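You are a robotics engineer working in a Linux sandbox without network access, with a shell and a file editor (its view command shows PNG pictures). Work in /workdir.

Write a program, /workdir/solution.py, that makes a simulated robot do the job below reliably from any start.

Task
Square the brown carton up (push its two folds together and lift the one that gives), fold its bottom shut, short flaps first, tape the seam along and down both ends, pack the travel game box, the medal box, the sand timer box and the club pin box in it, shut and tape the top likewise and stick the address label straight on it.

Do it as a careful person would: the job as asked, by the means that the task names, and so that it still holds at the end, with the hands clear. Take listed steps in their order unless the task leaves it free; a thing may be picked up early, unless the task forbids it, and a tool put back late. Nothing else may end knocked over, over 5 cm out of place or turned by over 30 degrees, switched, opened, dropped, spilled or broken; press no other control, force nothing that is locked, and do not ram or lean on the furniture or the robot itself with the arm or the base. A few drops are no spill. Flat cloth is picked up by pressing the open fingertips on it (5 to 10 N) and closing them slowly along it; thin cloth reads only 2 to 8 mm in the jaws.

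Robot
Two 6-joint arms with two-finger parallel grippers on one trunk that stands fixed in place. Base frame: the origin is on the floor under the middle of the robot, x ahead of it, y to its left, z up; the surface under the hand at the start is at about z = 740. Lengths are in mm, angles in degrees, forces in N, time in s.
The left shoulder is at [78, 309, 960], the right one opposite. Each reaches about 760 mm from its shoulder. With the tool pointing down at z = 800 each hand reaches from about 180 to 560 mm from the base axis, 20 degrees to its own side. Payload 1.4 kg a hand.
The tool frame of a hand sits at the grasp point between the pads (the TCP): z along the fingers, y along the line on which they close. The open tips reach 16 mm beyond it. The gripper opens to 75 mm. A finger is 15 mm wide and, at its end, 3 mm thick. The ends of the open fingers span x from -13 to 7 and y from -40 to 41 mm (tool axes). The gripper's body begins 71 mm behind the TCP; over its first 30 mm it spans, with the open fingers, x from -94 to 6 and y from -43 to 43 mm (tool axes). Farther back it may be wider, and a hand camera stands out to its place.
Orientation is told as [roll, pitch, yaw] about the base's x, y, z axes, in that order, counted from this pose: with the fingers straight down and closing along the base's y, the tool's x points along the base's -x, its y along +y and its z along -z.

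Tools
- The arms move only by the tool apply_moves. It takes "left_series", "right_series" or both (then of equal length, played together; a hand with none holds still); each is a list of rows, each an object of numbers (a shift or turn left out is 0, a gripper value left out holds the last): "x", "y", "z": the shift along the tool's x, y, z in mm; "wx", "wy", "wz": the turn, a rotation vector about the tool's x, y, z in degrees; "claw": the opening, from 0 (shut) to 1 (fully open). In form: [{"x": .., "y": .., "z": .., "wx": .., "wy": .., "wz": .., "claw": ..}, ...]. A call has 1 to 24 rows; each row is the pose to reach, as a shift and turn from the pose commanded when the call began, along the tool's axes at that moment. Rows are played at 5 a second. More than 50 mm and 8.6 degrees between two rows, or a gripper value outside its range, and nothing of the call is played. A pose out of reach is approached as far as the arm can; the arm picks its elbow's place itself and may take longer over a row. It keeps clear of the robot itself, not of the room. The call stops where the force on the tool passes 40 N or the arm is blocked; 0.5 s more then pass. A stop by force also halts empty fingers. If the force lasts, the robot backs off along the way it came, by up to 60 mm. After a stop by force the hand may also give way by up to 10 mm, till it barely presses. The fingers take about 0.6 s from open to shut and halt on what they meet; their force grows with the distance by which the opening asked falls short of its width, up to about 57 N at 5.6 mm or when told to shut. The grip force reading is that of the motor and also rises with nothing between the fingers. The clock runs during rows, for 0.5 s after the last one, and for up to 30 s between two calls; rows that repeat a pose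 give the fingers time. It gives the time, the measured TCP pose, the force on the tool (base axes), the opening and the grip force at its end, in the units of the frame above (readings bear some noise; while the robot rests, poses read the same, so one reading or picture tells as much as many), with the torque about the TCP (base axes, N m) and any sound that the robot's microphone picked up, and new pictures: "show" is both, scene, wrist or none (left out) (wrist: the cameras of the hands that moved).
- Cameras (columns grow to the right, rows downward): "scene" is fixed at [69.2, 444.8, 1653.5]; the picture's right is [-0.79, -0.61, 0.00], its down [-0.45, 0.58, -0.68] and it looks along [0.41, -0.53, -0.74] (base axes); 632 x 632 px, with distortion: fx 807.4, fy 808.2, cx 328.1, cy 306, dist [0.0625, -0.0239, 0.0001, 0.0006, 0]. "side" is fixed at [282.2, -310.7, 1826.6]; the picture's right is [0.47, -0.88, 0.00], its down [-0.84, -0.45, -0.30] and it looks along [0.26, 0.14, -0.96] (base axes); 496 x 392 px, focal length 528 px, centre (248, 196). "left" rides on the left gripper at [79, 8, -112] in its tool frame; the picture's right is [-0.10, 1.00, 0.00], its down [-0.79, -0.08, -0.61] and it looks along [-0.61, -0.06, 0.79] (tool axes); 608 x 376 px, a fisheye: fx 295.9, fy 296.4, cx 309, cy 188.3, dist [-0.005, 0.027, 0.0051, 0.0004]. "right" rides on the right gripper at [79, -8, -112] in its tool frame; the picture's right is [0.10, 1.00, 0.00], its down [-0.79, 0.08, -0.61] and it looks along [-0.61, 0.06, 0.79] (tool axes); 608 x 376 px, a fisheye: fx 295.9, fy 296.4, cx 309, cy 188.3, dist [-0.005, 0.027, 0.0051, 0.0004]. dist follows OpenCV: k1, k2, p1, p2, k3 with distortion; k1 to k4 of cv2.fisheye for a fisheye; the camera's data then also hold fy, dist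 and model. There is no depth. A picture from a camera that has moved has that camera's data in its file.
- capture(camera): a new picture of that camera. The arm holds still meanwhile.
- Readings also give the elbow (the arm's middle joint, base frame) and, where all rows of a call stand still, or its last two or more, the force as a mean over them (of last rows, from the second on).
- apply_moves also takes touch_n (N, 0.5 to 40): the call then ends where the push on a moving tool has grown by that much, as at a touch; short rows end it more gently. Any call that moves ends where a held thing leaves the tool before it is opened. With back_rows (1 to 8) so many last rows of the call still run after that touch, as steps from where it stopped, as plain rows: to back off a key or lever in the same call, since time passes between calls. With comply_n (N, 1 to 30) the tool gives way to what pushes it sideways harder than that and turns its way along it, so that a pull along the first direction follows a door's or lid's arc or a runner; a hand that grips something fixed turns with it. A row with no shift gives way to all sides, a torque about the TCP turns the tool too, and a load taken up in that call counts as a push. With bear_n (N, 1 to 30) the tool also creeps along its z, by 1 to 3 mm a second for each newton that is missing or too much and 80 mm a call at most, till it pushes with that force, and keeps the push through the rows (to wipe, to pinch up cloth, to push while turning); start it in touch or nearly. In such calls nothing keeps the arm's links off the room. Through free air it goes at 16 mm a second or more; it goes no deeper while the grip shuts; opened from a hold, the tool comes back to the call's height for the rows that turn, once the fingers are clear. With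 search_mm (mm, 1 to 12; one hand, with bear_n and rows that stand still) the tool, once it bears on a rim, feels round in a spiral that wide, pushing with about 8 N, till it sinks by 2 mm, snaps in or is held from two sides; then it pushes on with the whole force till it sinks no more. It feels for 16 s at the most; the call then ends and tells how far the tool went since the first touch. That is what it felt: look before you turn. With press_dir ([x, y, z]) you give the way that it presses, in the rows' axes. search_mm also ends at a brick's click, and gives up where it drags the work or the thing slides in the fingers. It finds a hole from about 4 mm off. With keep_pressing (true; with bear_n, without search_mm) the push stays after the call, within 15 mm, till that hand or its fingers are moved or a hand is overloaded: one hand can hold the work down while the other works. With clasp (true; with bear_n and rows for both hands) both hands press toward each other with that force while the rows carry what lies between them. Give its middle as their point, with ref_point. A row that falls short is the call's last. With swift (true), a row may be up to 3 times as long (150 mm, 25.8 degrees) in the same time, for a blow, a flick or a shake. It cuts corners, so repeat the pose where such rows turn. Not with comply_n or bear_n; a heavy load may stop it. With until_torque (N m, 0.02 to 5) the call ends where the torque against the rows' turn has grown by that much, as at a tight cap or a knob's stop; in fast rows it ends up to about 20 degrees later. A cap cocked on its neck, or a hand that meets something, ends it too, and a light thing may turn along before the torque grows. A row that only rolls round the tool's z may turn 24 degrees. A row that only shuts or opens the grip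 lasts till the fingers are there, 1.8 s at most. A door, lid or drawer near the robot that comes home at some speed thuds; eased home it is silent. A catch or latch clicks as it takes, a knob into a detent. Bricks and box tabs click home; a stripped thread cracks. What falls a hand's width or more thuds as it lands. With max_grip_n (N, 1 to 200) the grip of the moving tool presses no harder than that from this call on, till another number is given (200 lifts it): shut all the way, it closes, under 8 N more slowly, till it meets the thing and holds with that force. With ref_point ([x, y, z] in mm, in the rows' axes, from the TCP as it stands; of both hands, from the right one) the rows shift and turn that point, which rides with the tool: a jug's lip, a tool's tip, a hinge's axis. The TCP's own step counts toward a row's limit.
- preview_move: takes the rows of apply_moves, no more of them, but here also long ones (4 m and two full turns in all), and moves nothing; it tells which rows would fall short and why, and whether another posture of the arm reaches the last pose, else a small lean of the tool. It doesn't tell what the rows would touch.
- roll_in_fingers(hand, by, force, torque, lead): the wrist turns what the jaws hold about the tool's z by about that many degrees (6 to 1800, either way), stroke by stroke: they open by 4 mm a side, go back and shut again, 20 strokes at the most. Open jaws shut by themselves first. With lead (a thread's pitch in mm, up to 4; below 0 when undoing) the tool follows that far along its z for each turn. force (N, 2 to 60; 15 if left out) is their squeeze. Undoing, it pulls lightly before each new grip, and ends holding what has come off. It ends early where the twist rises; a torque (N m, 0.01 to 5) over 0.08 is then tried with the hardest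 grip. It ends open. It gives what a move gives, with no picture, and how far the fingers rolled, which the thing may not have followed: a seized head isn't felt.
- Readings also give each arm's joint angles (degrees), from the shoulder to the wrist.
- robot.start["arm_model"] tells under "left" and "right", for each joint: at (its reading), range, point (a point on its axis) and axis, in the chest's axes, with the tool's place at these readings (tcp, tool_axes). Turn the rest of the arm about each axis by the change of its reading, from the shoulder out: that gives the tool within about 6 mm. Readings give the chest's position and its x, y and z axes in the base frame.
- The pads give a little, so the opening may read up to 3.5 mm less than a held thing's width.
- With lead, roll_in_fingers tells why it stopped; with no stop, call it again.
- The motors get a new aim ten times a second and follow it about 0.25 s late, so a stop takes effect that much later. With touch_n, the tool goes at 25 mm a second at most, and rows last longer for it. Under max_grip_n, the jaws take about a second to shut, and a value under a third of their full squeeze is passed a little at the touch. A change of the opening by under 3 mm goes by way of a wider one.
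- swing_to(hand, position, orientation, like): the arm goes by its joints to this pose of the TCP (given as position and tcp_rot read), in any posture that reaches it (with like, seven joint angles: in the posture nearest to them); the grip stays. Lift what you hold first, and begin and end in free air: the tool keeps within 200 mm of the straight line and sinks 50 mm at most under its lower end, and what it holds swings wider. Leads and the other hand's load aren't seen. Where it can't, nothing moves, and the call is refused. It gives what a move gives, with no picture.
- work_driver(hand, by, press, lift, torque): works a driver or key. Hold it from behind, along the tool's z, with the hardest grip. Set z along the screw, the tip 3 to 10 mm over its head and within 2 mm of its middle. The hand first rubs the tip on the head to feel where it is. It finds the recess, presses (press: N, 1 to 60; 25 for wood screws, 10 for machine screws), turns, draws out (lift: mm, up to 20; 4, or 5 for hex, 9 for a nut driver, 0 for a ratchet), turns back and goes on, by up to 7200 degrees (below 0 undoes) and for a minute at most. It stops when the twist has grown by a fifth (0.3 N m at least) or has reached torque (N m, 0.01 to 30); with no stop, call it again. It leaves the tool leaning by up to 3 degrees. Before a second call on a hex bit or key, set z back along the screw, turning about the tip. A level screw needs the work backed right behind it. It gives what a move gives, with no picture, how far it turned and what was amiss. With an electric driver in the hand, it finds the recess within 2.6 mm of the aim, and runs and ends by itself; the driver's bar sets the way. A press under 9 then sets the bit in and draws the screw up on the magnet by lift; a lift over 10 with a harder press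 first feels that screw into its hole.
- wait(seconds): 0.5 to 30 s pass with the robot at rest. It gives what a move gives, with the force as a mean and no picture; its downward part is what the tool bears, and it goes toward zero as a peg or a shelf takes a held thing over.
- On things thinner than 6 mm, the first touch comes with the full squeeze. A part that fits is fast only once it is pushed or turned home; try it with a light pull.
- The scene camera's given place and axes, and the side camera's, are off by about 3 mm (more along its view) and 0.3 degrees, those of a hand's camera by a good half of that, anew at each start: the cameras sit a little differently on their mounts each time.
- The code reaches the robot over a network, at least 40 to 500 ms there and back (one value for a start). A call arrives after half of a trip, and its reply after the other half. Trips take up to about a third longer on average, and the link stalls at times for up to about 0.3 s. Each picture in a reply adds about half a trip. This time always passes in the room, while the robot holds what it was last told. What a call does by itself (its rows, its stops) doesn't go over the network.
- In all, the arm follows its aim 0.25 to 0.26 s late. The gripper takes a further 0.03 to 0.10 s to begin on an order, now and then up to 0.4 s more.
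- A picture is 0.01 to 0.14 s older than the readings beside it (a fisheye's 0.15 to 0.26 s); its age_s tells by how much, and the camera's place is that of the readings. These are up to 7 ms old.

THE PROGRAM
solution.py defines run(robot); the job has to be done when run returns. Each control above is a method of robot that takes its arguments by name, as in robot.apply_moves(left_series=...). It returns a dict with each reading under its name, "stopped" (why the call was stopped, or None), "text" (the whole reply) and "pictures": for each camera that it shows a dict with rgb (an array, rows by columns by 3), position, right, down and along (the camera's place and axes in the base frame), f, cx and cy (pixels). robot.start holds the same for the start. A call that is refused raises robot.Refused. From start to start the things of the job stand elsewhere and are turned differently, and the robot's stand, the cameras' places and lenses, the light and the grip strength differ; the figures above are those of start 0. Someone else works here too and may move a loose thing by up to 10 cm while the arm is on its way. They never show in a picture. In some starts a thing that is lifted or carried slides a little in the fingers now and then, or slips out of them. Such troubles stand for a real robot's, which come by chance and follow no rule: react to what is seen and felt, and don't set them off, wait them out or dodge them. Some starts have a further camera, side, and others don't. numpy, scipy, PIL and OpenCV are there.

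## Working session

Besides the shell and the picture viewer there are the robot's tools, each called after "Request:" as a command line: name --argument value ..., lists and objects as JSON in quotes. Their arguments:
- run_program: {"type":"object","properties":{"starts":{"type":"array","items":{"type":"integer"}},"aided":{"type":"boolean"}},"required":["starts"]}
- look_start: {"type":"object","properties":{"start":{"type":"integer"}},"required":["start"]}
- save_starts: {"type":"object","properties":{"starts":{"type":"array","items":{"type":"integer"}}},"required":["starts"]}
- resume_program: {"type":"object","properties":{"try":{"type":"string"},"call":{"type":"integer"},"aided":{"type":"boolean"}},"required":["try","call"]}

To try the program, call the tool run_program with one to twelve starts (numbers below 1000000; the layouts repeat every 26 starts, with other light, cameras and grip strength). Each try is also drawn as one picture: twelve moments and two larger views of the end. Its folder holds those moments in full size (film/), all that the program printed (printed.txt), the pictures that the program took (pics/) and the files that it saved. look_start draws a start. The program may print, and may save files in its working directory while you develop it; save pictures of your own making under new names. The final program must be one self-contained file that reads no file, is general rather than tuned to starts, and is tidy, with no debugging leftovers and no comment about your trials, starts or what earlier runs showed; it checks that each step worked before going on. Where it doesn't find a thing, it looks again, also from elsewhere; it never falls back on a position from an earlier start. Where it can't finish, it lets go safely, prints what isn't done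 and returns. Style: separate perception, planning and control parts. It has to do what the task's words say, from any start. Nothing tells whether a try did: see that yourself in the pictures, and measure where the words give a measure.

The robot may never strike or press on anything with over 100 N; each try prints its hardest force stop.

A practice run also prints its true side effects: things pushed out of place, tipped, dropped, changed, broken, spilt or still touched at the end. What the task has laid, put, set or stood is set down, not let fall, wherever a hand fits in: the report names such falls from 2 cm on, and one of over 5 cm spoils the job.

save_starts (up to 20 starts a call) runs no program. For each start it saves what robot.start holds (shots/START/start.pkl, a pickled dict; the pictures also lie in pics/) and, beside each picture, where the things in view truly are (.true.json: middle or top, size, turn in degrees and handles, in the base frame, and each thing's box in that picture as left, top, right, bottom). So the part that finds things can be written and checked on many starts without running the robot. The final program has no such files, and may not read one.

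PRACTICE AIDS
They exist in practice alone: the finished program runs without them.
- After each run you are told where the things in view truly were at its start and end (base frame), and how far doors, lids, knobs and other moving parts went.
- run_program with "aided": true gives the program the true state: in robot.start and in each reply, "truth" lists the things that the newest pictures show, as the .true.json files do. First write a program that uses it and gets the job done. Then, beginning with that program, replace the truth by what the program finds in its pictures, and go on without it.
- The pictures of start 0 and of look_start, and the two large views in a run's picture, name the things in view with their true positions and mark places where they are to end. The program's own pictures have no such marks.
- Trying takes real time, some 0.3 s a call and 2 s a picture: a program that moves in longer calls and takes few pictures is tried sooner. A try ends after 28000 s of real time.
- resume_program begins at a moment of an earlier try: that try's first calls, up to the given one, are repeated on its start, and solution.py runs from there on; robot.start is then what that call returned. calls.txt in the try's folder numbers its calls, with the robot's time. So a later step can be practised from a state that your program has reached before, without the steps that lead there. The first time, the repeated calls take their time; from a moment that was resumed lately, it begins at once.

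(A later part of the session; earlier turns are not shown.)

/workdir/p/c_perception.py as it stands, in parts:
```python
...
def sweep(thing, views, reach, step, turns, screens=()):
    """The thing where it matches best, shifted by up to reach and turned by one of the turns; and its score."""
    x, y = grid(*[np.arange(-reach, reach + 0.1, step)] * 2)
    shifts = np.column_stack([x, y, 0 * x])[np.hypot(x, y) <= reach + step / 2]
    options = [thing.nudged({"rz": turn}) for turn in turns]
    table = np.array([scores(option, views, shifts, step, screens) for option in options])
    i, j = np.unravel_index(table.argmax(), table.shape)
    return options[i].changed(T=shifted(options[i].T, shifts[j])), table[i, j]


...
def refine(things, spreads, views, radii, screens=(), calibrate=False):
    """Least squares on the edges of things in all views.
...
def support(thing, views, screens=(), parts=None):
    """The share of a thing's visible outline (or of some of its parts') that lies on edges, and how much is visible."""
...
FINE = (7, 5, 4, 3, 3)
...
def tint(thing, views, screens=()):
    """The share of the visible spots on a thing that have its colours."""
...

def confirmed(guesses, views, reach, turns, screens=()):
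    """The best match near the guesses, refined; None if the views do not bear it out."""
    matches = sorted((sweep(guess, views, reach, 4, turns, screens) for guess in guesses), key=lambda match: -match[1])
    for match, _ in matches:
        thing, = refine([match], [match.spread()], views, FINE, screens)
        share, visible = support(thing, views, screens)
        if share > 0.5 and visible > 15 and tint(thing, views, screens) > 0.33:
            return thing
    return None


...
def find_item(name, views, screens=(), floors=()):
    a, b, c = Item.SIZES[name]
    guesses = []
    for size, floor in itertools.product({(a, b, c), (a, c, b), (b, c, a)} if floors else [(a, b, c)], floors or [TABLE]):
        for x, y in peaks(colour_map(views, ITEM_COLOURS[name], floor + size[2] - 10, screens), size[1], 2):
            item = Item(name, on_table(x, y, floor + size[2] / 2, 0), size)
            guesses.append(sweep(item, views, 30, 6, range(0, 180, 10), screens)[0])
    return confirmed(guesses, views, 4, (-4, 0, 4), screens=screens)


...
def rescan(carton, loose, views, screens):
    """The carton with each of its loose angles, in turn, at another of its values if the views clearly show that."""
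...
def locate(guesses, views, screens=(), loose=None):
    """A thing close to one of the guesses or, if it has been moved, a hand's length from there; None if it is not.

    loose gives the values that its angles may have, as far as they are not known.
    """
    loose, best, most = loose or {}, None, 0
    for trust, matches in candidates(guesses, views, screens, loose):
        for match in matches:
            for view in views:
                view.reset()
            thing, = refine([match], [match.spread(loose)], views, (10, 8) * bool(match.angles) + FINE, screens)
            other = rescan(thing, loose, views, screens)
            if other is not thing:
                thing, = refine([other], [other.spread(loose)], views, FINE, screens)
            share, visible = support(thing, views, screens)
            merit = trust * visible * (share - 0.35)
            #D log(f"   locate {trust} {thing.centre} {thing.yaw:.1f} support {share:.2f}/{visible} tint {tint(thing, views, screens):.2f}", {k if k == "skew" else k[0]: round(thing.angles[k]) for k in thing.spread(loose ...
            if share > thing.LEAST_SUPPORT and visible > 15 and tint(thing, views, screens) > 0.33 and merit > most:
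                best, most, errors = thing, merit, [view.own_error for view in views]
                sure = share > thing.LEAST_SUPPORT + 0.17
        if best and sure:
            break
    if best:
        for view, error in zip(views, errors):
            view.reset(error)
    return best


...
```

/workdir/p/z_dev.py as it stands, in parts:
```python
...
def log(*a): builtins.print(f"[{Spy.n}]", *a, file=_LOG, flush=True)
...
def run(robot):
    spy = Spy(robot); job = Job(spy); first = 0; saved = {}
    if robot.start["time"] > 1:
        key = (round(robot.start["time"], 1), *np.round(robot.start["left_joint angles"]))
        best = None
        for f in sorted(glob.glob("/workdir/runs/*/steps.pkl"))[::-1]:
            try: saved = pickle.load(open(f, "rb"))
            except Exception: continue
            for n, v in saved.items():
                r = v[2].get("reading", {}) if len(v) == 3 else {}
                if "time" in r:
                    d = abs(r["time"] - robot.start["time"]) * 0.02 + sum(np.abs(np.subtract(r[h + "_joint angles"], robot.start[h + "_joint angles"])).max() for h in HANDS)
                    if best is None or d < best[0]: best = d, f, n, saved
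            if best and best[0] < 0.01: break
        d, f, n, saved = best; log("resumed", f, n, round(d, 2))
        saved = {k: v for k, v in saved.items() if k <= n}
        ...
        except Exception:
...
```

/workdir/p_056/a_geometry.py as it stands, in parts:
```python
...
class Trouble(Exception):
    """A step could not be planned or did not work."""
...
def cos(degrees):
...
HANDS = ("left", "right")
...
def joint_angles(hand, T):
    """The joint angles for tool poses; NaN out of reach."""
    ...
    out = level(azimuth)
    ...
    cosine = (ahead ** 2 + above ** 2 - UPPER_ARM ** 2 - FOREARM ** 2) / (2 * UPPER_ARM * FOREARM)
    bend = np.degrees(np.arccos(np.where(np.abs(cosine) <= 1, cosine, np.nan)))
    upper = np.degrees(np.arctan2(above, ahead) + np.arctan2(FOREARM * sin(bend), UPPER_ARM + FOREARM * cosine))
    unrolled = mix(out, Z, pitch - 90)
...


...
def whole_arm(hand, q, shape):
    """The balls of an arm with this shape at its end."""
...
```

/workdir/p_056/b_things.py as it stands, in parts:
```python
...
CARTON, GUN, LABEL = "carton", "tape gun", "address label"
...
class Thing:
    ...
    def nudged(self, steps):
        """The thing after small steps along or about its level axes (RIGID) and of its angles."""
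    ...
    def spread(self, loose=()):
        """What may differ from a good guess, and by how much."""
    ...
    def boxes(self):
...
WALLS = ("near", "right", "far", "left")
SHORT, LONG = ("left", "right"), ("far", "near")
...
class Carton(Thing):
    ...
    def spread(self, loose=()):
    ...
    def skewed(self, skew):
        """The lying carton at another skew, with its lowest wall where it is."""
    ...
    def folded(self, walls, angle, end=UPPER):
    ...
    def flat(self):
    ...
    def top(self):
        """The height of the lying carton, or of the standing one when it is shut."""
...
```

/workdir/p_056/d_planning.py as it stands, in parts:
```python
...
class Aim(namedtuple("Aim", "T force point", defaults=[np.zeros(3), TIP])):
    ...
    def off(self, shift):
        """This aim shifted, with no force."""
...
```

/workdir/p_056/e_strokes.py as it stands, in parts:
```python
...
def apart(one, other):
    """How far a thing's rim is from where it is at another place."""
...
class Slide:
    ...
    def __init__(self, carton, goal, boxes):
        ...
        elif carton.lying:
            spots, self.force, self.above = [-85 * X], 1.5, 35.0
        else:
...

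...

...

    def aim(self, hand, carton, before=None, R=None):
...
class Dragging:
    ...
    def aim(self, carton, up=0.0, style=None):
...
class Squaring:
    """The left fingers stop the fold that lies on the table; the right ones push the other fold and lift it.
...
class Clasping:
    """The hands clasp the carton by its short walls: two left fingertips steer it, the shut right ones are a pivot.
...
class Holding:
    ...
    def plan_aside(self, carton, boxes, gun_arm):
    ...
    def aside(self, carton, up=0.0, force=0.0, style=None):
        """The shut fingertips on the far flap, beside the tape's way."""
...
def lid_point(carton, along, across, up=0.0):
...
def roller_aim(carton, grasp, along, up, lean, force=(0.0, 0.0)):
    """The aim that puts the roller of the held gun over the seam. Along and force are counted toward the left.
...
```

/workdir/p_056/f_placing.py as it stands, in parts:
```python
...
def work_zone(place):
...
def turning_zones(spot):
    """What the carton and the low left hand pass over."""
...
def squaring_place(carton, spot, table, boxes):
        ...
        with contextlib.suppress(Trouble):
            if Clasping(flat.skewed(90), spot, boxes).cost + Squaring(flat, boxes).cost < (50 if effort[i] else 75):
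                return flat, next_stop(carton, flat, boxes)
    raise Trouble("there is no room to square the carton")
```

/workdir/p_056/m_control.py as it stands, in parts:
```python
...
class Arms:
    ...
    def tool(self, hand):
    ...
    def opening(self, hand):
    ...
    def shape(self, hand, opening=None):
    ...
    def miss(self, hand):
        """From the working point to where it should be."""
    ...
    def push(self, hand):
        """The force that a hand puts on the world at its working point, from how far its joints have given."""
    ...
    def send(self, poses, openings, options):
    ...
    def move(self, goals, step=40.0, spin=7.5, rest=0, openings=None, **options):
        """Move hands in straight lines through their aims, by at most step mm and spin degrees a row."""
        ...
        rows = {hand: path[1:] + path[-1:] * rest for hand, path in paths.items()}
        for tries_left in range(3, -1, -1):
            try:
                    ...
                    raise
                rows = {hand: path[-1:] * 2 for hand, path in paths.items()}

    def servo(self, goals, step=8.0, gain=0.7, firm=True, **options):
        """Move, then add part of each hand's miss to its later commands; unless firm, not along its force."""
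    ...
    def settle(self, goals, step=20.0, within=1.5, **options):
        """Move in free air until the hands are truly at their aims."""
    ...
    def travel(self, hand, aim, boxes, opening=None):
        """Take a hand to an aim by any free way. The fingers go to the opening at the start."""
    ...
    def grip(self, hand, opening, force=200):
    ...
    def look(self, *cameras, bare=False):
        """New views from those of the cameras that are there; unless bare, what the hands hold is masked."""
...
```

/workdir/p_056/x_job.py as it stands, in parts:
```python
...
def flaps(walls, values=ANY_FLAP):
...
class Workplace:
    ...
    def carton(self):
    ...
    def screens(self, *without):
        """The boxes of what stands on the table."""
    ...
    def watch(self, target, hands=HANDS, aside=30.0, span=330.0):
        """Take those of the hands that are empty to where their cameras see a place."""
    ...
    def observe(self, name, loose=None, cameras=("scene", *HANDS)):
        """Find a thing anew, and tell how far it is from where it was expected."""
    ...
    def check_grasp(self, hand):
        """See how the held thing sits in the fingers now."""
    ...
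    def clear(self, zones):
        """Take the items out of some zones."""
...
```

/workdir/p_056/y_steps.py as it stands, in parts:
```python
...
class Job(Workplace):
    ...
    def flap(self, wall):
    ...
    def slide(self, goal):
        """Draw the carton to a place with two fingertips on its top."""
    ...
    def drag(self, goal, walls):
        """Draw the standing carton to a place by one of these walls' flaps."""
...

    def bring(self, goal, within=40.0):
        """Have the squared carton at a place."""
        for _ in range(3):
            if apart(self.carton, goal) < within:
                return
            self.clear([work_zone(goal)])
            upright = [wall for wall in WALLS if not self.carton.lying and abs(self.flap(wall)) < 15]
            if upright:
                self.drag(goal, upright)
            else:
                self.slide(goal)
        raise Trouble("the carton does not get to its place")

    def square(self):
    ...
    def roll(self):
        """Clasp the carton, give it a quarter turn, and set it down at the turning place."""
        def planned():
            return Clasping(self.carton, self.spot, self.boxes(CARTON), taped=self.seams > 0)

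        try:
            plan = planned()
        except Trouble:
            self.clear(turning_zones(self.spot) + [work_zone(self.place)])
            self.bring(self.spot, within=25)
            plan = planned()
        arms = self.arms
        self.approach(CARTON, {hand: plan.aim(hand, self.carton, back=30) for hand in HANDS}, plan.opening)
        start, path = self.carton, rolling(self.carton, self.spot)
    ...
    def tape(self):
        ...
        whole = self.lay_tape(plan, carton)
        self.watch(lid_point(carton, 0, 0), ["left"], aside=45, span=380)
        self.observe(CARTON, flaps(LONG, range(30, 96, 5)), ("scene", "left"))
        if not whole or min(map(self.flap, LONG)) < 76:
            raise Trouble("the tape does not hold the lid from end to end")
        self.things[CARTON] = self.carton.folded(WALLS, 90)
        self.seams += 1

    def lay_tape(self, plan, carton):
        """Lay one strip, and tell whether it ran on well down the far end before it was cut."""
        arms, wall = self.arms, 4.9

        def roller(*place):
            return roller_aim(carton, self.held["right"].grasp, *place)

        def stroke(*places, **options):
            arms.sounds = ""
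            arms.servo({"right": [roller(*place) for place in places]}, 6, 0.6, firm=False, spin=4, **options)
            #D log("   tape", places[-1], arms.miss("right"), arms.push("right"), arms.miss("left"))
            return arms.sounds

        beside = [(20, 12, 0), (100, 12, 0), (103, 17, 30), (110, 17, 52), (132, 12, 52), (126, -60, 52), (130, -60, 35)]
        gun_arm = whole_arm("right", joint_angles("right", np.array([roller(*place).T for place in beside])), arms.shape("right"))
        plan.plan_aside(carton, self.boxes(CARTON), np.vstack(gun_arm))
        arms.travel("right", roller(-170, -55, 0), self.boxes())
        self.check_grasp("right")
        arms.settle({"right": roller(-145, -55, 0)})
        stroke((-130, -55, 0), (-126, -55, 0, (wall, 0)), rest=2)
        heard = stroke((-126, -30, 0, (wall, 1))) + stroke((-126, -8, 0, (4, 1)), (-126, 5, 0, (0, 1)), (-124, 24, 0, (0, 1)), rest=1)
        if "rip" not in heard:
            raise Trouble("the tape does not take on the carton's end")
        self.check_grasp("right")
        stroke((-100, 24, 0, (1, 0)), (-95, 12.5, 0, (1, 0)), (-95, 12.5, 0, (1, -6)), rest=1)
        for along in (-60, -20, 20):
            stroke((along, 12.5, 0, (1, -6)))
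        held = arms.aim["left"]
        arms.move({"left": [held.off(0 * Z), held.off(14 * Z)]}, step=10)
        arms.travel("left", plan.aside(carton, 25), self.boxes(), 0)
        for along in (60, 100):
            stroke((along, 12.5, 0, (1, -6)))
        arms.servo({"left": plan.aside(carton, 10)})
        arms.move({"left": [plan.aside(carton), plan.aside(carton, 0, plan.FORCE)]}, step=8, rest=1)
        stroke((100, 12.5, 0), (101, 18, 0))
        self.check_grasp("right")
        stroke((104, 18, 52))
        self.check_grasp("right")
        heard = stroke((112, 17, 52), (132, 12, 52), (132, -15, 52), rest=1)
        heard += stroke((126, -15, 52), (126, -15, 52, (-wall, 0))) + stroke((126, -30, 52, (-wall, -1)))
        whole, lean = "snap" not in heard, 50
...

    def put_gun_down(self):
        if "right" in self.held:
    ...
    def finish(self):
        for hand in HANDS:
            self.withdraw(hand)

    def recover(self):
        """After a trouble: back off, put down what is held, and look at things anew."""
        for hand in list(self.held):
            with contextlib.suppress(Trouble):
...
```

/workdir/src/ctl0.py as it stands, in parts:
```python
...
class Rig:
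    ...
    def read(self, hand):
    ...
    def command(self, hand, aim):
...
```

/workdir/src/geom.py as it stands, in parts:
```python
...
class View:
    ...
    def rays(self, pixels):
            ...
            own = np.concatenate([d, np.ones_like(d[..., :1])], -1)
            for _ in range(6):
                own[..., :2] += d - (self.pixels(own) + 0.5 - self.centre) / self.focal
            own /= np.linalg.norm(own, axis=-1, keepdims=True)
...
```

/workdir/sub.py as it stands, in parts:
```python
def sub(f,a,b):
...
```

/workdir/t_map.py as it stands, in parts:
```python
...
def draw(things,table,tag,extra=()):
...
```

```bash
cd /workdir; grep -n "TAPING_GRASP =" -B2 -A2 p/*.py; grep -n "JOINT_LOW" p/a_geometry.py | head -3; grep -n "FOREARM_BEND" p/a_geometry.py | head -2; cat > /tmp/e1.py <<'EOF'
import sys; sys.path.insert(0,'/workdir')
from sub import sub
# A
sub('c','''def confirmed(guesses, views, reach, turns, screens=()):
    """The best match near the guesses, refined; None if the views do not bear it out."""
    matches = sorted((sweep(guess, views, reach, 4, turns, screens) for guess in guesses), key=lambda match: -match[1])
    for match, _ in matches:
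        thing, = refine([match], [match.spread()], views, FINE, screens)
        share, visible = support(thing, views, screens)
        if share > 0.5 and visible > 15 and tint(thing, views, screens) > 0.33:
            return thing
    return None
''','''def evidence(thing, views, screens, least):
    """How much speaks for a thing (0 if too little does), and the share of its outline that is borne out."""
    share, visible = support(thing, views, screens)
    coloured = tint(thing, views, screens) > (0.1 if share > 0.8 else 0.33)          # a gloss can wash a colour out
    return visible * (share - 0.35) * (share > least and visible > 15 and coloured), share


def confirmed(guesses, views, reach, turns, screens=()):
    """The best match near the guesses, refined; None if the views do not bear it out."""
    matches = sorted((sweep(guess, views, reach, 4, turns, screens) for guess in guesses), key=lambda match: -match[1])
    best, most, rivals = None, 0, 1
    for match, _ in matches:
        thing, = refine([match], [match.spread()], views, FINE, screens)
        merit, share = evidence(thing, views, screens, 0.5)
        best, most = (thing, merit) if merit > most else (best, most)
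        if best and (share > 0.9 or not rivals):
            break
        rivals -= bool(best)
    return best
''')
sub('c','''            guesses.append(sweep(item, views, 30, 6, range(0, 180, 10), screens)[0])
''','''            item, _ = sweep(item, views, 30, 6, range(0, 180, 10), screens)
            guesses += [item, item.nudged({"rz": 90})]
''')
sub('c','''            share, visible = support(thing, views, screens)
            merit = trust * visible * (share - 0.35)
            #D log(f"   locate {trust} {thing.centre} {thing.yaw:.1f} support {share:.2f}/{visible} tint''','''            merit, share = evidence(thing, views, screens, thing.LEAST_SUPPORT)
            #D log(f"   locate {trust} {thing.centre} {thing.yaw:.1f} support {share:.2f}/{merit:.0f} tint''')
sub('c','''            if share > thing.LEAST_SUPPORT and visible > 15 and tint(thing, views, screens) > 0.33 and merit > most:
                best, most, errors = thing, merit, [view.own_error for view in views]
''','''            if trust * merit > most:
                best, most, errors = thing, trust * merit, [view.own_error for view in views]
''')
# G
sub('c','''    i, j = np.unravel_index(table.argmax(), table.shape)
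    slid, better''','''    if isinstance(thing, Gun) and share > 0.55:                        # its roll's depth under the camera hardly shows
        table[turns != 0] = table[:, z != 0] = -np.inf
    i, j = np.unravel_index(table.argmax(), table.shape)
    slid, better''')
# D
sub('a','''    bend = np.degrees(np.arccos(np.where(np.abs(cosine) <= 1, cosine, np.nan)))
''','''    cosine = np.where((cosine > -1) & (cosine < 1.1), np.minimum(cosine, cos(5.3)), np.nan)     # a near miss stretches the arm
    bend = np.degrees(np.arccos(cosine))
''')
# C
sub('m','''        for tries_left in range(3, -1, -1):''','''        for tries_left in range(5, -1, -1):''')
sub('m','''                rows = {hand: path[-1:] * 2 for hand, path in paths.items()}
''','''                with contextlib.suppress(Stopped):              # the fingers go on best while the hands are still
                    self.send({hand: [self.command[hand]] * 2 for hand in goals}, openings or {}, options)
                rows = {hand: path[-1:] * 2 for hand, path in paths.items()}
''')
sub('x','''        for hand in HANDS:
            T = arms.tool(hand)
            ways''','''        for hand in HANDS:
            if hand not in self.held and 2 < arms.opening(hand) < 40:
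                with contextlib.suppress(Stopped):
                    arms.grip(hand, 44)
            T = arms.tool(hand)
            ways''')
# B
sub('y','''    def bring(self, goal, within=40.0):
        """Have the squared carton at a place."""
        for _ in range(3):
            if apart(self.carton, goal) < within:
                return
            self.clear([work_zone(goal)])
            upright = [wall for wall in WALLS if not self.carton.lying and abs(self.flap(wall)) < 15]
            if upright:
                self.drag(goal, upright)
            else:
                self.slide(goal)
        raise Trouble("the carton does not get to its place")
''','''    def draw(self, goal):
        """Draw the squared carton to a place: by a flap if one stands upright, or else by its top."""
        self.clear([work_zone(goal)])
        upright = [wall for wall in WALLS if not self.carton.lying and abs(self.flap(wall)) < 15]
        if upright:
            self.drag(goal, upright)
        else:
            self.slide(goal)

    def bring(self, goal, within=40.0):
        """Have the squared carton at a place."""
        for _ in range(3):
            if apart(self.carton, goal) >= within:
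                self.draw(goal)
        if apart(self.carton, goal) >= within:
            raise Trouble("the carton does not get to its place")
''')
sub('y','''        """Clasp the carton, give it a quarter turn, and set it down at the turning place."""
        def planned():
            return Clasping(self.carton, self.spot, self.boxes(CARTON), taped=self.seams > 0)

        try:
            plan = planned()
        except Trouble:
            self.clear(turning_zones(self.spot) + [work_zone(self.place)])
            self.bring(self.spot, within=25)
            plan = planned()
        arms = self.arms
''','''        """Clasp the carton, give it a quarter turn and set it down at the turning place; or first draw it there."""
        try:
            arms, plan = self.arms, Clasping(self.carton, self.spot, self.boxes(CARTON), taped=self.seams > 0)
        except Trouble:
            self.clear(turning_zones(self.spot) + [work_zone(self.place)])
            return self.draw(self.spot)
''')
sub('y','''        for _ in range(3):
            if self.rolls < rolls:''','''        for _ in range(6):
            if self.rolls < rolls:''')
sub('e','''[-85 * X], 1.5, 35.0''','''[-85 * X], 3.0, 35.0''')
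sub('f','''            if Clasping(flat.skewed(90), spot, boxes).cost + Squaring(flat, boxes).cost < (50 if effort[i] else 75):
''','''            if Clasping(flat.skewed(90), spot, boxes).cost + Squaring(flat, boxes).cost < (50 if effort[i] else 75):
                Clasping(flat.skewed(90).nudged({"x": 8, "rz": 4}), spot, boxes)          # squaring shifts it a little
''')
# E, F
sub('y','''        self.watch(lid_point(carton, 0, 0), ["left"], aside=45, span=380)
        self.observe(CARTON, flaps(LONG, range(30, 96, 5)), ("scene", "left"))
        if not whole or min(map(self.flap, LONG)) < 76:
            raise Trouble("the tape does not hold the lid from end to end")
        self.things[CARTON] = self.carton.folded(WALLS, 90)
        self.seams += 1
''','''        self.watch(lid_point(carton, 0, 0), ["left"], aside=45, span=380)
        self.observe(CARTON, cameras=("scene", "left"))
        sprung = rescan(self.carton, flaps(LONG, range(30, 71, 5)), arms.look("scene", "left"), self.screens(CARTON))
        if not whole or sprung is not self.carton:
            raise Trouble("the tape does not hold the lid from end to end")
        self.seams += 1
''')
s=open('/workdir/p/y_steps.py').read()
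a=s.index('    def lay_tape('); b=s.index('    def put_gun_down(')
s=s[:a]+'''    def lay_tape(self, plan, carton):
        """Lay one strip, and tell whether it ran uncut from well down one end to well down the other."""
        arms, wall = self.arms, 4.9

        def roller(*place):
            return roller_aim(carton, self.held["right"].grasp, *place)

        def stroke(*places, **options):
            arms.servo({"right": [roller(*place) for place in places]}, 6, 0.6, firm=False, spin=4, **options)
            #D log("   tape", places[-1], arms.miss("right"), arms.push("right"), arms.miss("left"))

        beside = [(20, 12, 0), (60, 12, 0), (100, 12, 0), (103, 17, 30), (110, 17, 52), (132, 12, 52), (126, -60, 52), (130, -60, 35)]
        gun_arm = whole_arm("right", joint_angles("right", np.array([roller(*place).T for place in beside])), arms.shape("right"))
        plan.plan_aside(carton, self.boxes(CARTON), np.vstack(gun_arm))
        arms.travel("right", roller(-170, -55, 0), self.boxes())
        self.check_grasp("right")
        arms.settle({"right": roller(-145, -55, 0)})
        arms.sounds = ""                                     # tape rips as it comes off the roll, and snaps as it is cut
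        stroke((-130, -55, 0), (-126, -55, 0, (wall, 0)), rest=2)
        stroke((-126, -30, 0, (wall, 1)))
        cuts = arms.sounds.count("snap")
        stroke((-126, -8, 0, (4, 1)), (-126, 5, 0, (0, 1)), (-124, 24, 0, (0, 1)), rest=1)
        if "rip" not in arms.sounds:
            raise Trouble("the tape does not take on the carton's end")
        self.check_grasp("right")
        stroke((-100, 24, 0, (1, 0)), (-95, 12.5, 0, (1, 0)), (-95, 12.5, 0, (1, -6)), rest=1)
        for along in (-60, -20, 20):
            stroke((along, 12.5, 0, (1, -6)))
        held = arms.aim["left"]
        arms.move({"left": [held.off(0 * Z), held.off(14 * Z)]}, step=10)
        arms.travel("left", plan.aside(carton, 25), self.boxes(), 0)
        stroke((60, 12.5, 0, (1, -6)))
        arms.servo({"left": plan.aside(carton, 10)})
        arms.move({"left": [plan.aside(carton), plan.aside(carton, 0, plan.FORCE)]}, step=8, rest=1)
        stroke((80, 12.5, 0, (1, -6)))
        stroke((100, 12.5, 0, (1, -6)))
        stroke((100, 12.5, 0), (101, 18, 0))
        self.check_grasp("right")
        stroke((104, 18, 52))
        self.check_grasp("right")
        stroke((112, 17, 52), (132, 12, 52), (132, -15, 52), rest=1)
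        stroke((126, -15, 52), (126, -15, 52, (-wall, 0)))
        stroke((126, -30, 52, (-wall, -1)))
        whole, lean = arms.sounds.count("snap") == cuts, 50
        stroke((126, -45, 52, (-wall, -1)))
        stroke((126, -62, 52, (-wall, -1)))
        while arms.sounds.rfind("snap") < arms.sounds.rfind("rip"):
            lean -= 5
            if lean < 10:
                raise Trouble("the tape does not cut")
            stroke((126 + max(0, 37 - lean) * 0.35, -62, lean, (-wall, 0)))
        arms.move({"right": [roller(140, -62, lean), roller(170, -55, lean), roller(170, 50, lean)]}, step=12)
        held = arms.aim["left"]
        arms.move({"left": [held.off(0 * Z), held.off(20 * Z)]}, step=12)
        return whole

'''+s[b:]
open('/workdir/p/y_steps.py','w').write(s)
EOF
python3 /tmp/e1.py; sed -n 1,110p p/b_things.py; cat pu.py; cat p/z_dev.py
```

```text
p/f_placing.py-2-# PLANNING: picking and placing
p/f_placing.py-3-# =============================================================================
p/f_placing.py:4:TAPING_GRASP = pose([-57, -17, -1], axes(mix(-Z, X, 30), y=-Y))
p/f_placing.py-5-Grasps = namedtuple("Grasps", "T cost width")                   # poses of the tool in a thing's frame
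p/f_placing.py-6-Goals = namedtuple("Goals", "paths cost")                       # for each goal, a thing's poses on its way down
183:JOINT_LOW, JOINT_HIGH = vec(-148, -88, 18, -88, 2, -118), vec(173, 118, 175, 88, 178, 118)
213:    return np.nan_to_num(np.minimum(q - JOINT_LOW, JOINT_HIGH - q).min(-1), nan=-90.0)
181:FOREARM, FOREARM_BEND = math.hypot(245, CROOK), math.degrees(math.atan2(CROOK, 245))
207:    return np.stack([-side * azimuth, 90 - upper, bend + FOREARM_BEND, wrap(upper - bend - FOREARM_BEND - pitch),
# =============================================================================
# MODELS: the things of the job
# =============================================================================
CARTON, GUN, LABEL = "carton", "tape gun", "address label"
RIGID = ("x", "y", "z", "rx", "ry", "rz")


class Thing:
    """A pose, and the angles of whatever bends."""

    WEIGHT, MASS_CENTRE = 0.6, np.zeros(3)
    LEAST_SUPPORT = 0.5                                         # the share of its outline that a match must show
    rest = np.eye(4)                                            # how it is turned from lying as it should

    def __init__(self, T, angles=None):
        self.T, self.angles = T, angles or {}

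    def changed(self, **fields):
        twin = object.__new__(type(self))
        twin.__dict__.update(self.__dict__, **fields)
        return twin

    def bent(self, angles):
        return self.changed(angles={**self.angles, **angles})

    def nudged(self, steps):
        """The thing after small steps along or about its level axes (RIGID) and of its angles."""
        motion = [steps.get(key, 0.0) for key in RIGID]
        thing = self.bent({key: self.angles[key] + step for key, step in steps.items() if key not in RIGID})
        thing.T = self.T @ inv(self.rest) @ pose(motion[:3], rotation(motion[3:])) @ self.rest
        return thing

    @property
    def centre(self):
        return self.T[:3, 3]

    @property
    def yaw(self):
        return heading(self.T[:3, 0])

    def spread(self, loose=()):
        """What may differ from a good guess, and by how much."""
        return {"x": 15.0, "y": 15.0, "rz": 8.0, **dict.fromkeys(loose, 5.0)}

    def parts(self):
        """Its boxes in its own frame."""
        raise NotImplementedError

    def boxes(self):
        return [box._replace(T=self.T @ box.T) for box in self.parts()]

    def obstacles(self):
        return self.boxes()

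    @property
    def rise(self):
        """The height of its middle over its lowest point."""
        def depth(T, half, is_round):
            slopes = np.abs(T[2, :3])
            return (half[0] * norm(slopes[:2]) + half[2] * slopes[2] if is_round else half @ slopes) - T[2, 3]

        return self.centre[2] + max(depth(*box) for box in self.boxes())


# The carton's inner length and width, its board, and the length of its flaps.
LENGTH, WIDTH, BOARD, FLAP = 220.0, 150.0, 3.5, 75.0
WALLS = ("near", "right", "far", "left")
SHORT, LONG = ("left", "right"), ("far", "near")
HALF_WALL = {"near": 50.5, "far": 50.5, "left": 47.0, "right": 47.0}
UPPER, LOWER = 1, -1
HALF_LENGTH = LENGTH / 2 + BOARD


class Carton(Thing):
    """Its frame is level when it rests, in the middle of the tube, with x along the long walls to the right.

    Standing, the tube's axis is z and the flaps (wall, UPPER) are on top. Lying, the "near" wall is on the
    table and the UPPER flaps point along y. "skew" is the angle between a long and a short wall.
    """

    LEAST_SUPPORT = 0.56

    def __init__(self, x, y, yaw):
        super().__init__(on_table(x, y, 0, yaw), {"skew": 2.0, **{(w, e): 0.0 for w in WALLS for e in (UPPER, LOWER)}})
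        self.lying = True
        self.T = self.resting().T

    def panels(self):
        """Walls and flaps by name, as boxes in the carton's frame; a panel's z points inward."""
        across = WIDTH / 2 * level(self.angles["skew"])
        corners = [LENGTH / 2 * a * X + b * across for a, b in ((-1, -1), (1, -1), (1, 1), (-1, 1))]
        tube = pose(R=np.column_stack([X, Z, Y]) if self.lying else np.eye(3))
        panels = {}
        for wall, a, b in zip(WALLS, corners, corners[1:] + corners[:1]):
            along, half, height = tube[:3, :3] @ unit(b - a), norm(b - a) / 2, HALF_WALL[wall]
            inward = tube[:3, :3] @ vec(a[1] - b[1], b[0] - a[0], 0) / (2 * half)
            middle, up = tube[:3, :3] @ (a + b) / 2, tube[:3, 2]
            panels[wall] = Box(pose(middle - inward * BOARD / 2, np.column_stack([along, up, inward])),
                               vec(half, height, BOARD / 2))
            for end in (UPPER, LOWER):
                c, s = cos(self.angles[wall, end]), sin(self.angles[wall, end])
                out, face = c * end * up + s * inward, c * inward - s * end * up
                panels[wall, end] = Box(pose(middle + end * height * up + out * FLAP / 2 - face * BOARD / 2,
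                                             np.column_stack([along, out, face])), vec(half - 2.5, FLAP / 2, BOARD / 2))
        return panels

    def parts(self):
        return list(self.panels().values())

    def spread(self, loose=()):
import sys,os,json,glob,pickle,time
def log(*a): print(*a)
for _f in sorted(glob.glob('/workdir/p/[a-y]_*.py')): exec(compile(open(_f).read().replace('#D ','' if os.environ.get('D') and _f[11] in os.environ['D'] else '#'),_f,'exec'))
np.set_printoptions(precision=1,suppress=True,linewidth=180)
def show(ims,cols=2,scale=1):
    ims=[cv2.resize(i,None,fx=scale,fy=scale,interpolation=cv2.INTER_AREA if scale<1 else cv2.INTER_CUBIC) for i in ims]
    rows=[ims[i:i+cols] for i in range(0,len(ims),cols)]
    rows=[np.hstack([np.pad(i,((0,max(j.shape[0] for j in r)-i.shape[0]),(0,0),(0,0))) for i in r]) for r in rows]
    W=max(r.shape[1] for r in rows)
    cv2.imwrite('/workdir/view/a.jpg',np.vstack([np.pad(r,((0,0),(0,W-r.shape[1]),(0,0))) for r in rows]),[cv2.IMWRITE_JPEG_QUALITY,90])
def overlay(v,things,zoom=1,mask=True,tag=''):
    im=cv2.resize(v.rgb[:,:,::-1].copy(),None,fx=zoom,fy=zoom,interpolation=cv2.INTER_CUBIC)
    if mask:
        cs,_=cv2.findContours(np.uint8(v.blind),cv2.RETR_LIST,cv2.CHAIN_APPROX_SIMPLE); cv2.drawContours(im,[(c*zoom).astype(np.int32) for c in cs],-1,(255,255,0),1)
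    for t in things:
        if t is None: continue
        for u in (v.project(outline(t,v).points)+.5)*zoom-.5:
            if np.abs(u).max()<3000: cv2.circle(im,(int(u[0]*8),int(u[1]*8)),7,(255,0,255),-1,cv2.LINE_AA,3)
    cv2.putText(im,str(tag),(4,16),0,.55,(0,0,255),2)
    return im
def start_views(s,cams=('scene','side','left','right')):
    S=pickle.load(open(f'/workdir/shots/{s}/start.pkl','rb')); cal=Calibration()
    J={h:np.delete(S[h+'_joint angles'],2) for h in HANDS}
    return [View(c,S['pictures'][c],J,{h:(75,np.zeros((0,4))) for h in HANDS},cal) for c in cams]
def start_truth(s):
    T={}
    for c in ('scene','side','left','right'): T.update({t['name']:t for t in json.load(open(f'/workdir/shots/{s%26}/pics/000_{c}.true.json'))['things']})
    return T
def true_place(T,n):
    if n not in T: return None
    t=T[n]; c=vec(*t['centre']); yaw=t['yaw']
    if n=='brown carton': c=c+75*level(yaw)
    if n=='address label': yaw+=90
    return c,yaw
def err(thing,T,n):
    if thing is None: return 'NONE'.ljust(12)
    p=true_place(T,n)
    if p is None: return '?'.ljust(12)
    d=thing.centre-p[0]; return f"{d[0]:3.0f},{d[1]:3.0f},{wrap(thing.yaw-p[1],180 if 'box' in n else 360):3.0f} "
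def run_views(d,cal=None,fresh=False):
    d=glob.glob(f'/workdir/runs/{d}*')[0]; out=[]; f=open(d+'/views.pkl','rb'); metas=[]
    while True:
        try: metas.append(pickle.load(f))
        except EOFError: break
    files=sorted(p for p in glob.glob(d+'/pics/*.png') if not os.path.basename(p).startswith('000'))
    files.sort(key=lambda p:int(os.path.basename(p).split('_')[0]))
    for m,p in zip(metas,files[-len(metas):] if len(files)>=len(metas) else files):
        assert p.endswith(m['camera']+'.png'),(p,m['camera']); m['file']=p
    return metas
def load_view(m,cal=None):
    if cal is None: cal=Calibration(); cal.errors,cal.firmness=m["errors"][0].copy(),m["errors"][1].astype(float); cal.accept()
    d=json.load(open(m['file'][:-4]+'.json')); d['rgb']=cv2.imread(m['file'])[:,:,::-1].copy()
    return View(m['camera'],d,m['joints'],m['shapes'],cal)
def cached44(s):
    o=pickle.load(open('/workdir/cache44.pkl','rb'))[s]; M=run_views(f'044_start{s}'); cal=Calibration(); cal.errors=o['err']; V=[load_view(m,cal) for m in M]
    for v,e in zip(V,o['own']): v.own_error=e; v.update()
    return V,Carton(0,0,0).changed(T=o['c']),Gun(o['g']),Label(o['l'])
def exec_dev():
    for _f in sorted(glob.glob('/workdir/p/[a-y]_*.py')): exec(compile(open(_f).read().replace('#D ',''),_f,'exec'),globals())

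def meta(run,n): return [m for m in run_views(run) if m['n']==n][0]
def pic(run,n): return cv2.imread(meta(run,n)['file'])
def views_at(run,n):
    M=run_views(run); first=[m for m in M if m['n']==n][0]['first']; M=[m for m in M if m['first']==first]
    v=load_view(M[0]); return [v]+[load_view(m,v.calibration) for m in M[1:]]
def state(run,n):
    src=open('/workdir/p/z_dev.py').read(); exec(src[src.index('def _unpack'):src.index('def run(')],globals())
    return _unpack(pickle.load(open(glob.glob(f'/workdir/runs/{run}*')[0]+'/steps.pkl','rb'))[n])[1]


# ---- DEV ----
import sys, builtins, pickle, glob, os, time, traceback
np.set_printoptions(precision=1, suppress=True, linewidth=200)
_LOG = open("log.txt", "a")
def log(*a): builtins.print(f"[{Spy.n}]", *a, file=_LOG, flush=True)
class Spy:
    troubles = 0; wall = {}; began = time.time(); n = 0; truth = {}; fresh = []; now = 0
    def __init__(self, robot): self.robot, self.start, self.Refused = robot, robot.start, robot.Refused
    def __getattr__(self, name):
        def call(**k):
            t0 = time.time(); r = getattr(self.robot, name)(**k); w = Spy.wall.setdefault(name, [0, 0]); w[0] += 1; w[1] = round(w[1] + time.time() - t0, 1); Spy.n += 1; Spy.now = r.get("time", Spy.now)
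            for t in r.get("truth") or []: Spy.truth[t["name"]] = t; Spy.fresh.append(t["name"])
            extra = [l for l in r["text"].split("\n") if l and not l.startswith(("stops so", "time", "left_", "right_", "chest", "left joints", "right joints", "taken"))]
            if extra and name != "capture": log("TEXT", extra)
            return r
        return call
_look = Arms.look
def truth_of(name):
    T = Spy.truth; f = lambda t: f"{t['centre']} {t.get('yaw')}"
    if name == "carton":
        walls = [T[k]["centre"] for k in ("brown carton", "brown carton back wall") if k in T]
        now = {"".join(w[0] if w != "back" else "k" for w in k.split()[2:]): round(t["now"]) for k, t in T.items() if "now" in t and "carton" in k}
        return f"{np.mean(walls, 0) if len(walls) == 2 else walls} {T.get('brown carton', {}).get('yaw')} " + " ".join(f"{k}{v}" for k, v in sorted(now.items()))
    return [f(t) for k, t in T.items() if k == name]
def _spy_look(self, *cameras, **k):
    Spy.truth = {}
    n = Spy.n; views = _look(self, *cameras, **k)
    with open("views.pkl", "ab") as f:
        for i, v in enumerate(views):
            pickle.dump(dict(n=n + i + 1, first=n + 1, camera=v.camera, joints=v.joints, shapes=v.shapes, errors=(self.calibration.errors.copy(), self.calibration.firmness.astype(np.float32)), truth=dict(Spy.truth)), f)
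    return views
Arms.look = _spy_look
_travel = Arms.travel
def _spy_travel(self, hand, *a, **k):
    _travel(self, hand, *a, **k)
    if VERBOSE > 1 or norm(self.miss(hand)) > 7: log("travel", hand, "miss", self.miss(hand), f"{angle_between(self.aim[hand].T, self.tool(hand)):.1f}")
Arms.travel = _spy_travel
def _pack(o):
    if isinstance(o, (Thing, Calibration, Labelling)): return ("@obj", type(o).__name__, _pack(o.__dict__))
    if isinstance(o, tuple) and hasattr(o, "_fields"): return ("@nt", type(o).__name__, _pack(list(o)))
    if isinstance(o, dict): return {k: _pack(v) for k, v in o.items() if k != "pictures"}
    if isinstance(o, (list, tuple)): return type(o)(_pack(v) for v in o)
    return o
def _unpack(o):
    if isinstance(o, tuple) and o and isinstance(o[0], str) and o[0] == "@obj":
        t = object.__new__(globals()[o[1]]); t.__dict__.update(_unpack(o[2])); return t
    if isinstance(o, tuple) and o and isinstance(o[0], str) and o[0] == "@nt": return globals()[o[1]](*_unpack(o[2]))
    if isinstance(o, dict): return {k: _unpack(v) for k, v in o.items()}
    if isinstance(o, (list, tuple)): return type(o)(_unpack(v) for v in o)
    return o
def run(robot):
    spy = Spy(robot); job = Job(spy); first = 0; saved = {}
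    if robot.start["time"] > 1:
        key = (round(robot.start["time"], 1), *np.round(robot.start["left_joint angles"]))
        best = None
        for f in sorted(glob.glob("/workdir/runs/*/steps.pkl"))[::-1]:
            try: saved = pickle.load(open(f, "rb"))
            except Exception: continue
            for n, v in saved.items():
                r = v[2].get("reading", {}) if len(v) == 3 else {}
                if "time" in r:
                    d = abs(r["time"] - robot.start["time"]) * 0.02 + sum(np.abs(np.subtract(r[h + "_joint angles"], robot.start[h + "_joint angles"])).max() for h in HANDS)
                    if best is None or d < best[0]: best = d, f, n, saved
            if best and best[0] < 0.01: break
        d, f, n, saved = best; log("resumed", f, n, round(d, 2))
        saved = {k: v for k, v in saved.items() if k <= n}
        first, state, arms = _unpack(saved[n]); Spy.n = n; Spy.now = robot.start["time"]
        job.__dict__.update(state); job.arms.__dict__.update(arms); job.arms.calibration = job.calibration
    for i, (name, step) in list(enumerate(job.steps()))[first:first + STEPS if STEPS else STOP]:
        t0 = time.process_time(); log("==", i, name, f"t={Spy.now:.0f}")
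        try: job.attempt(step) if hasattr(job, "attempt") else step()
        except Exception:
            log("FAILED", " > ".join(f"{f.name}:{f.lineno}" for f in traceback.extract_tb(sys.exc_info()[2])[1:]), repr(sys.exc_info()[1])); builtins.print("FAILED", name); return
        saved[Spy.n] = _pack((i + 1, {k: v for k, v in job.__dict__.items() if k != "arms"}, {k: v for k, v in job.arms.__dict__.items() if k not in ("robot", "calibration")}))
        pickle.dump(saved, open("steps.pkl", "wb")); log(f"   done, cpu {time.process_time() - t0:.0f} wall {time.time() - Spy.began:.0f}", Spy.wall)
    builtins.print("all done", Spy.n, Spy.now)
```

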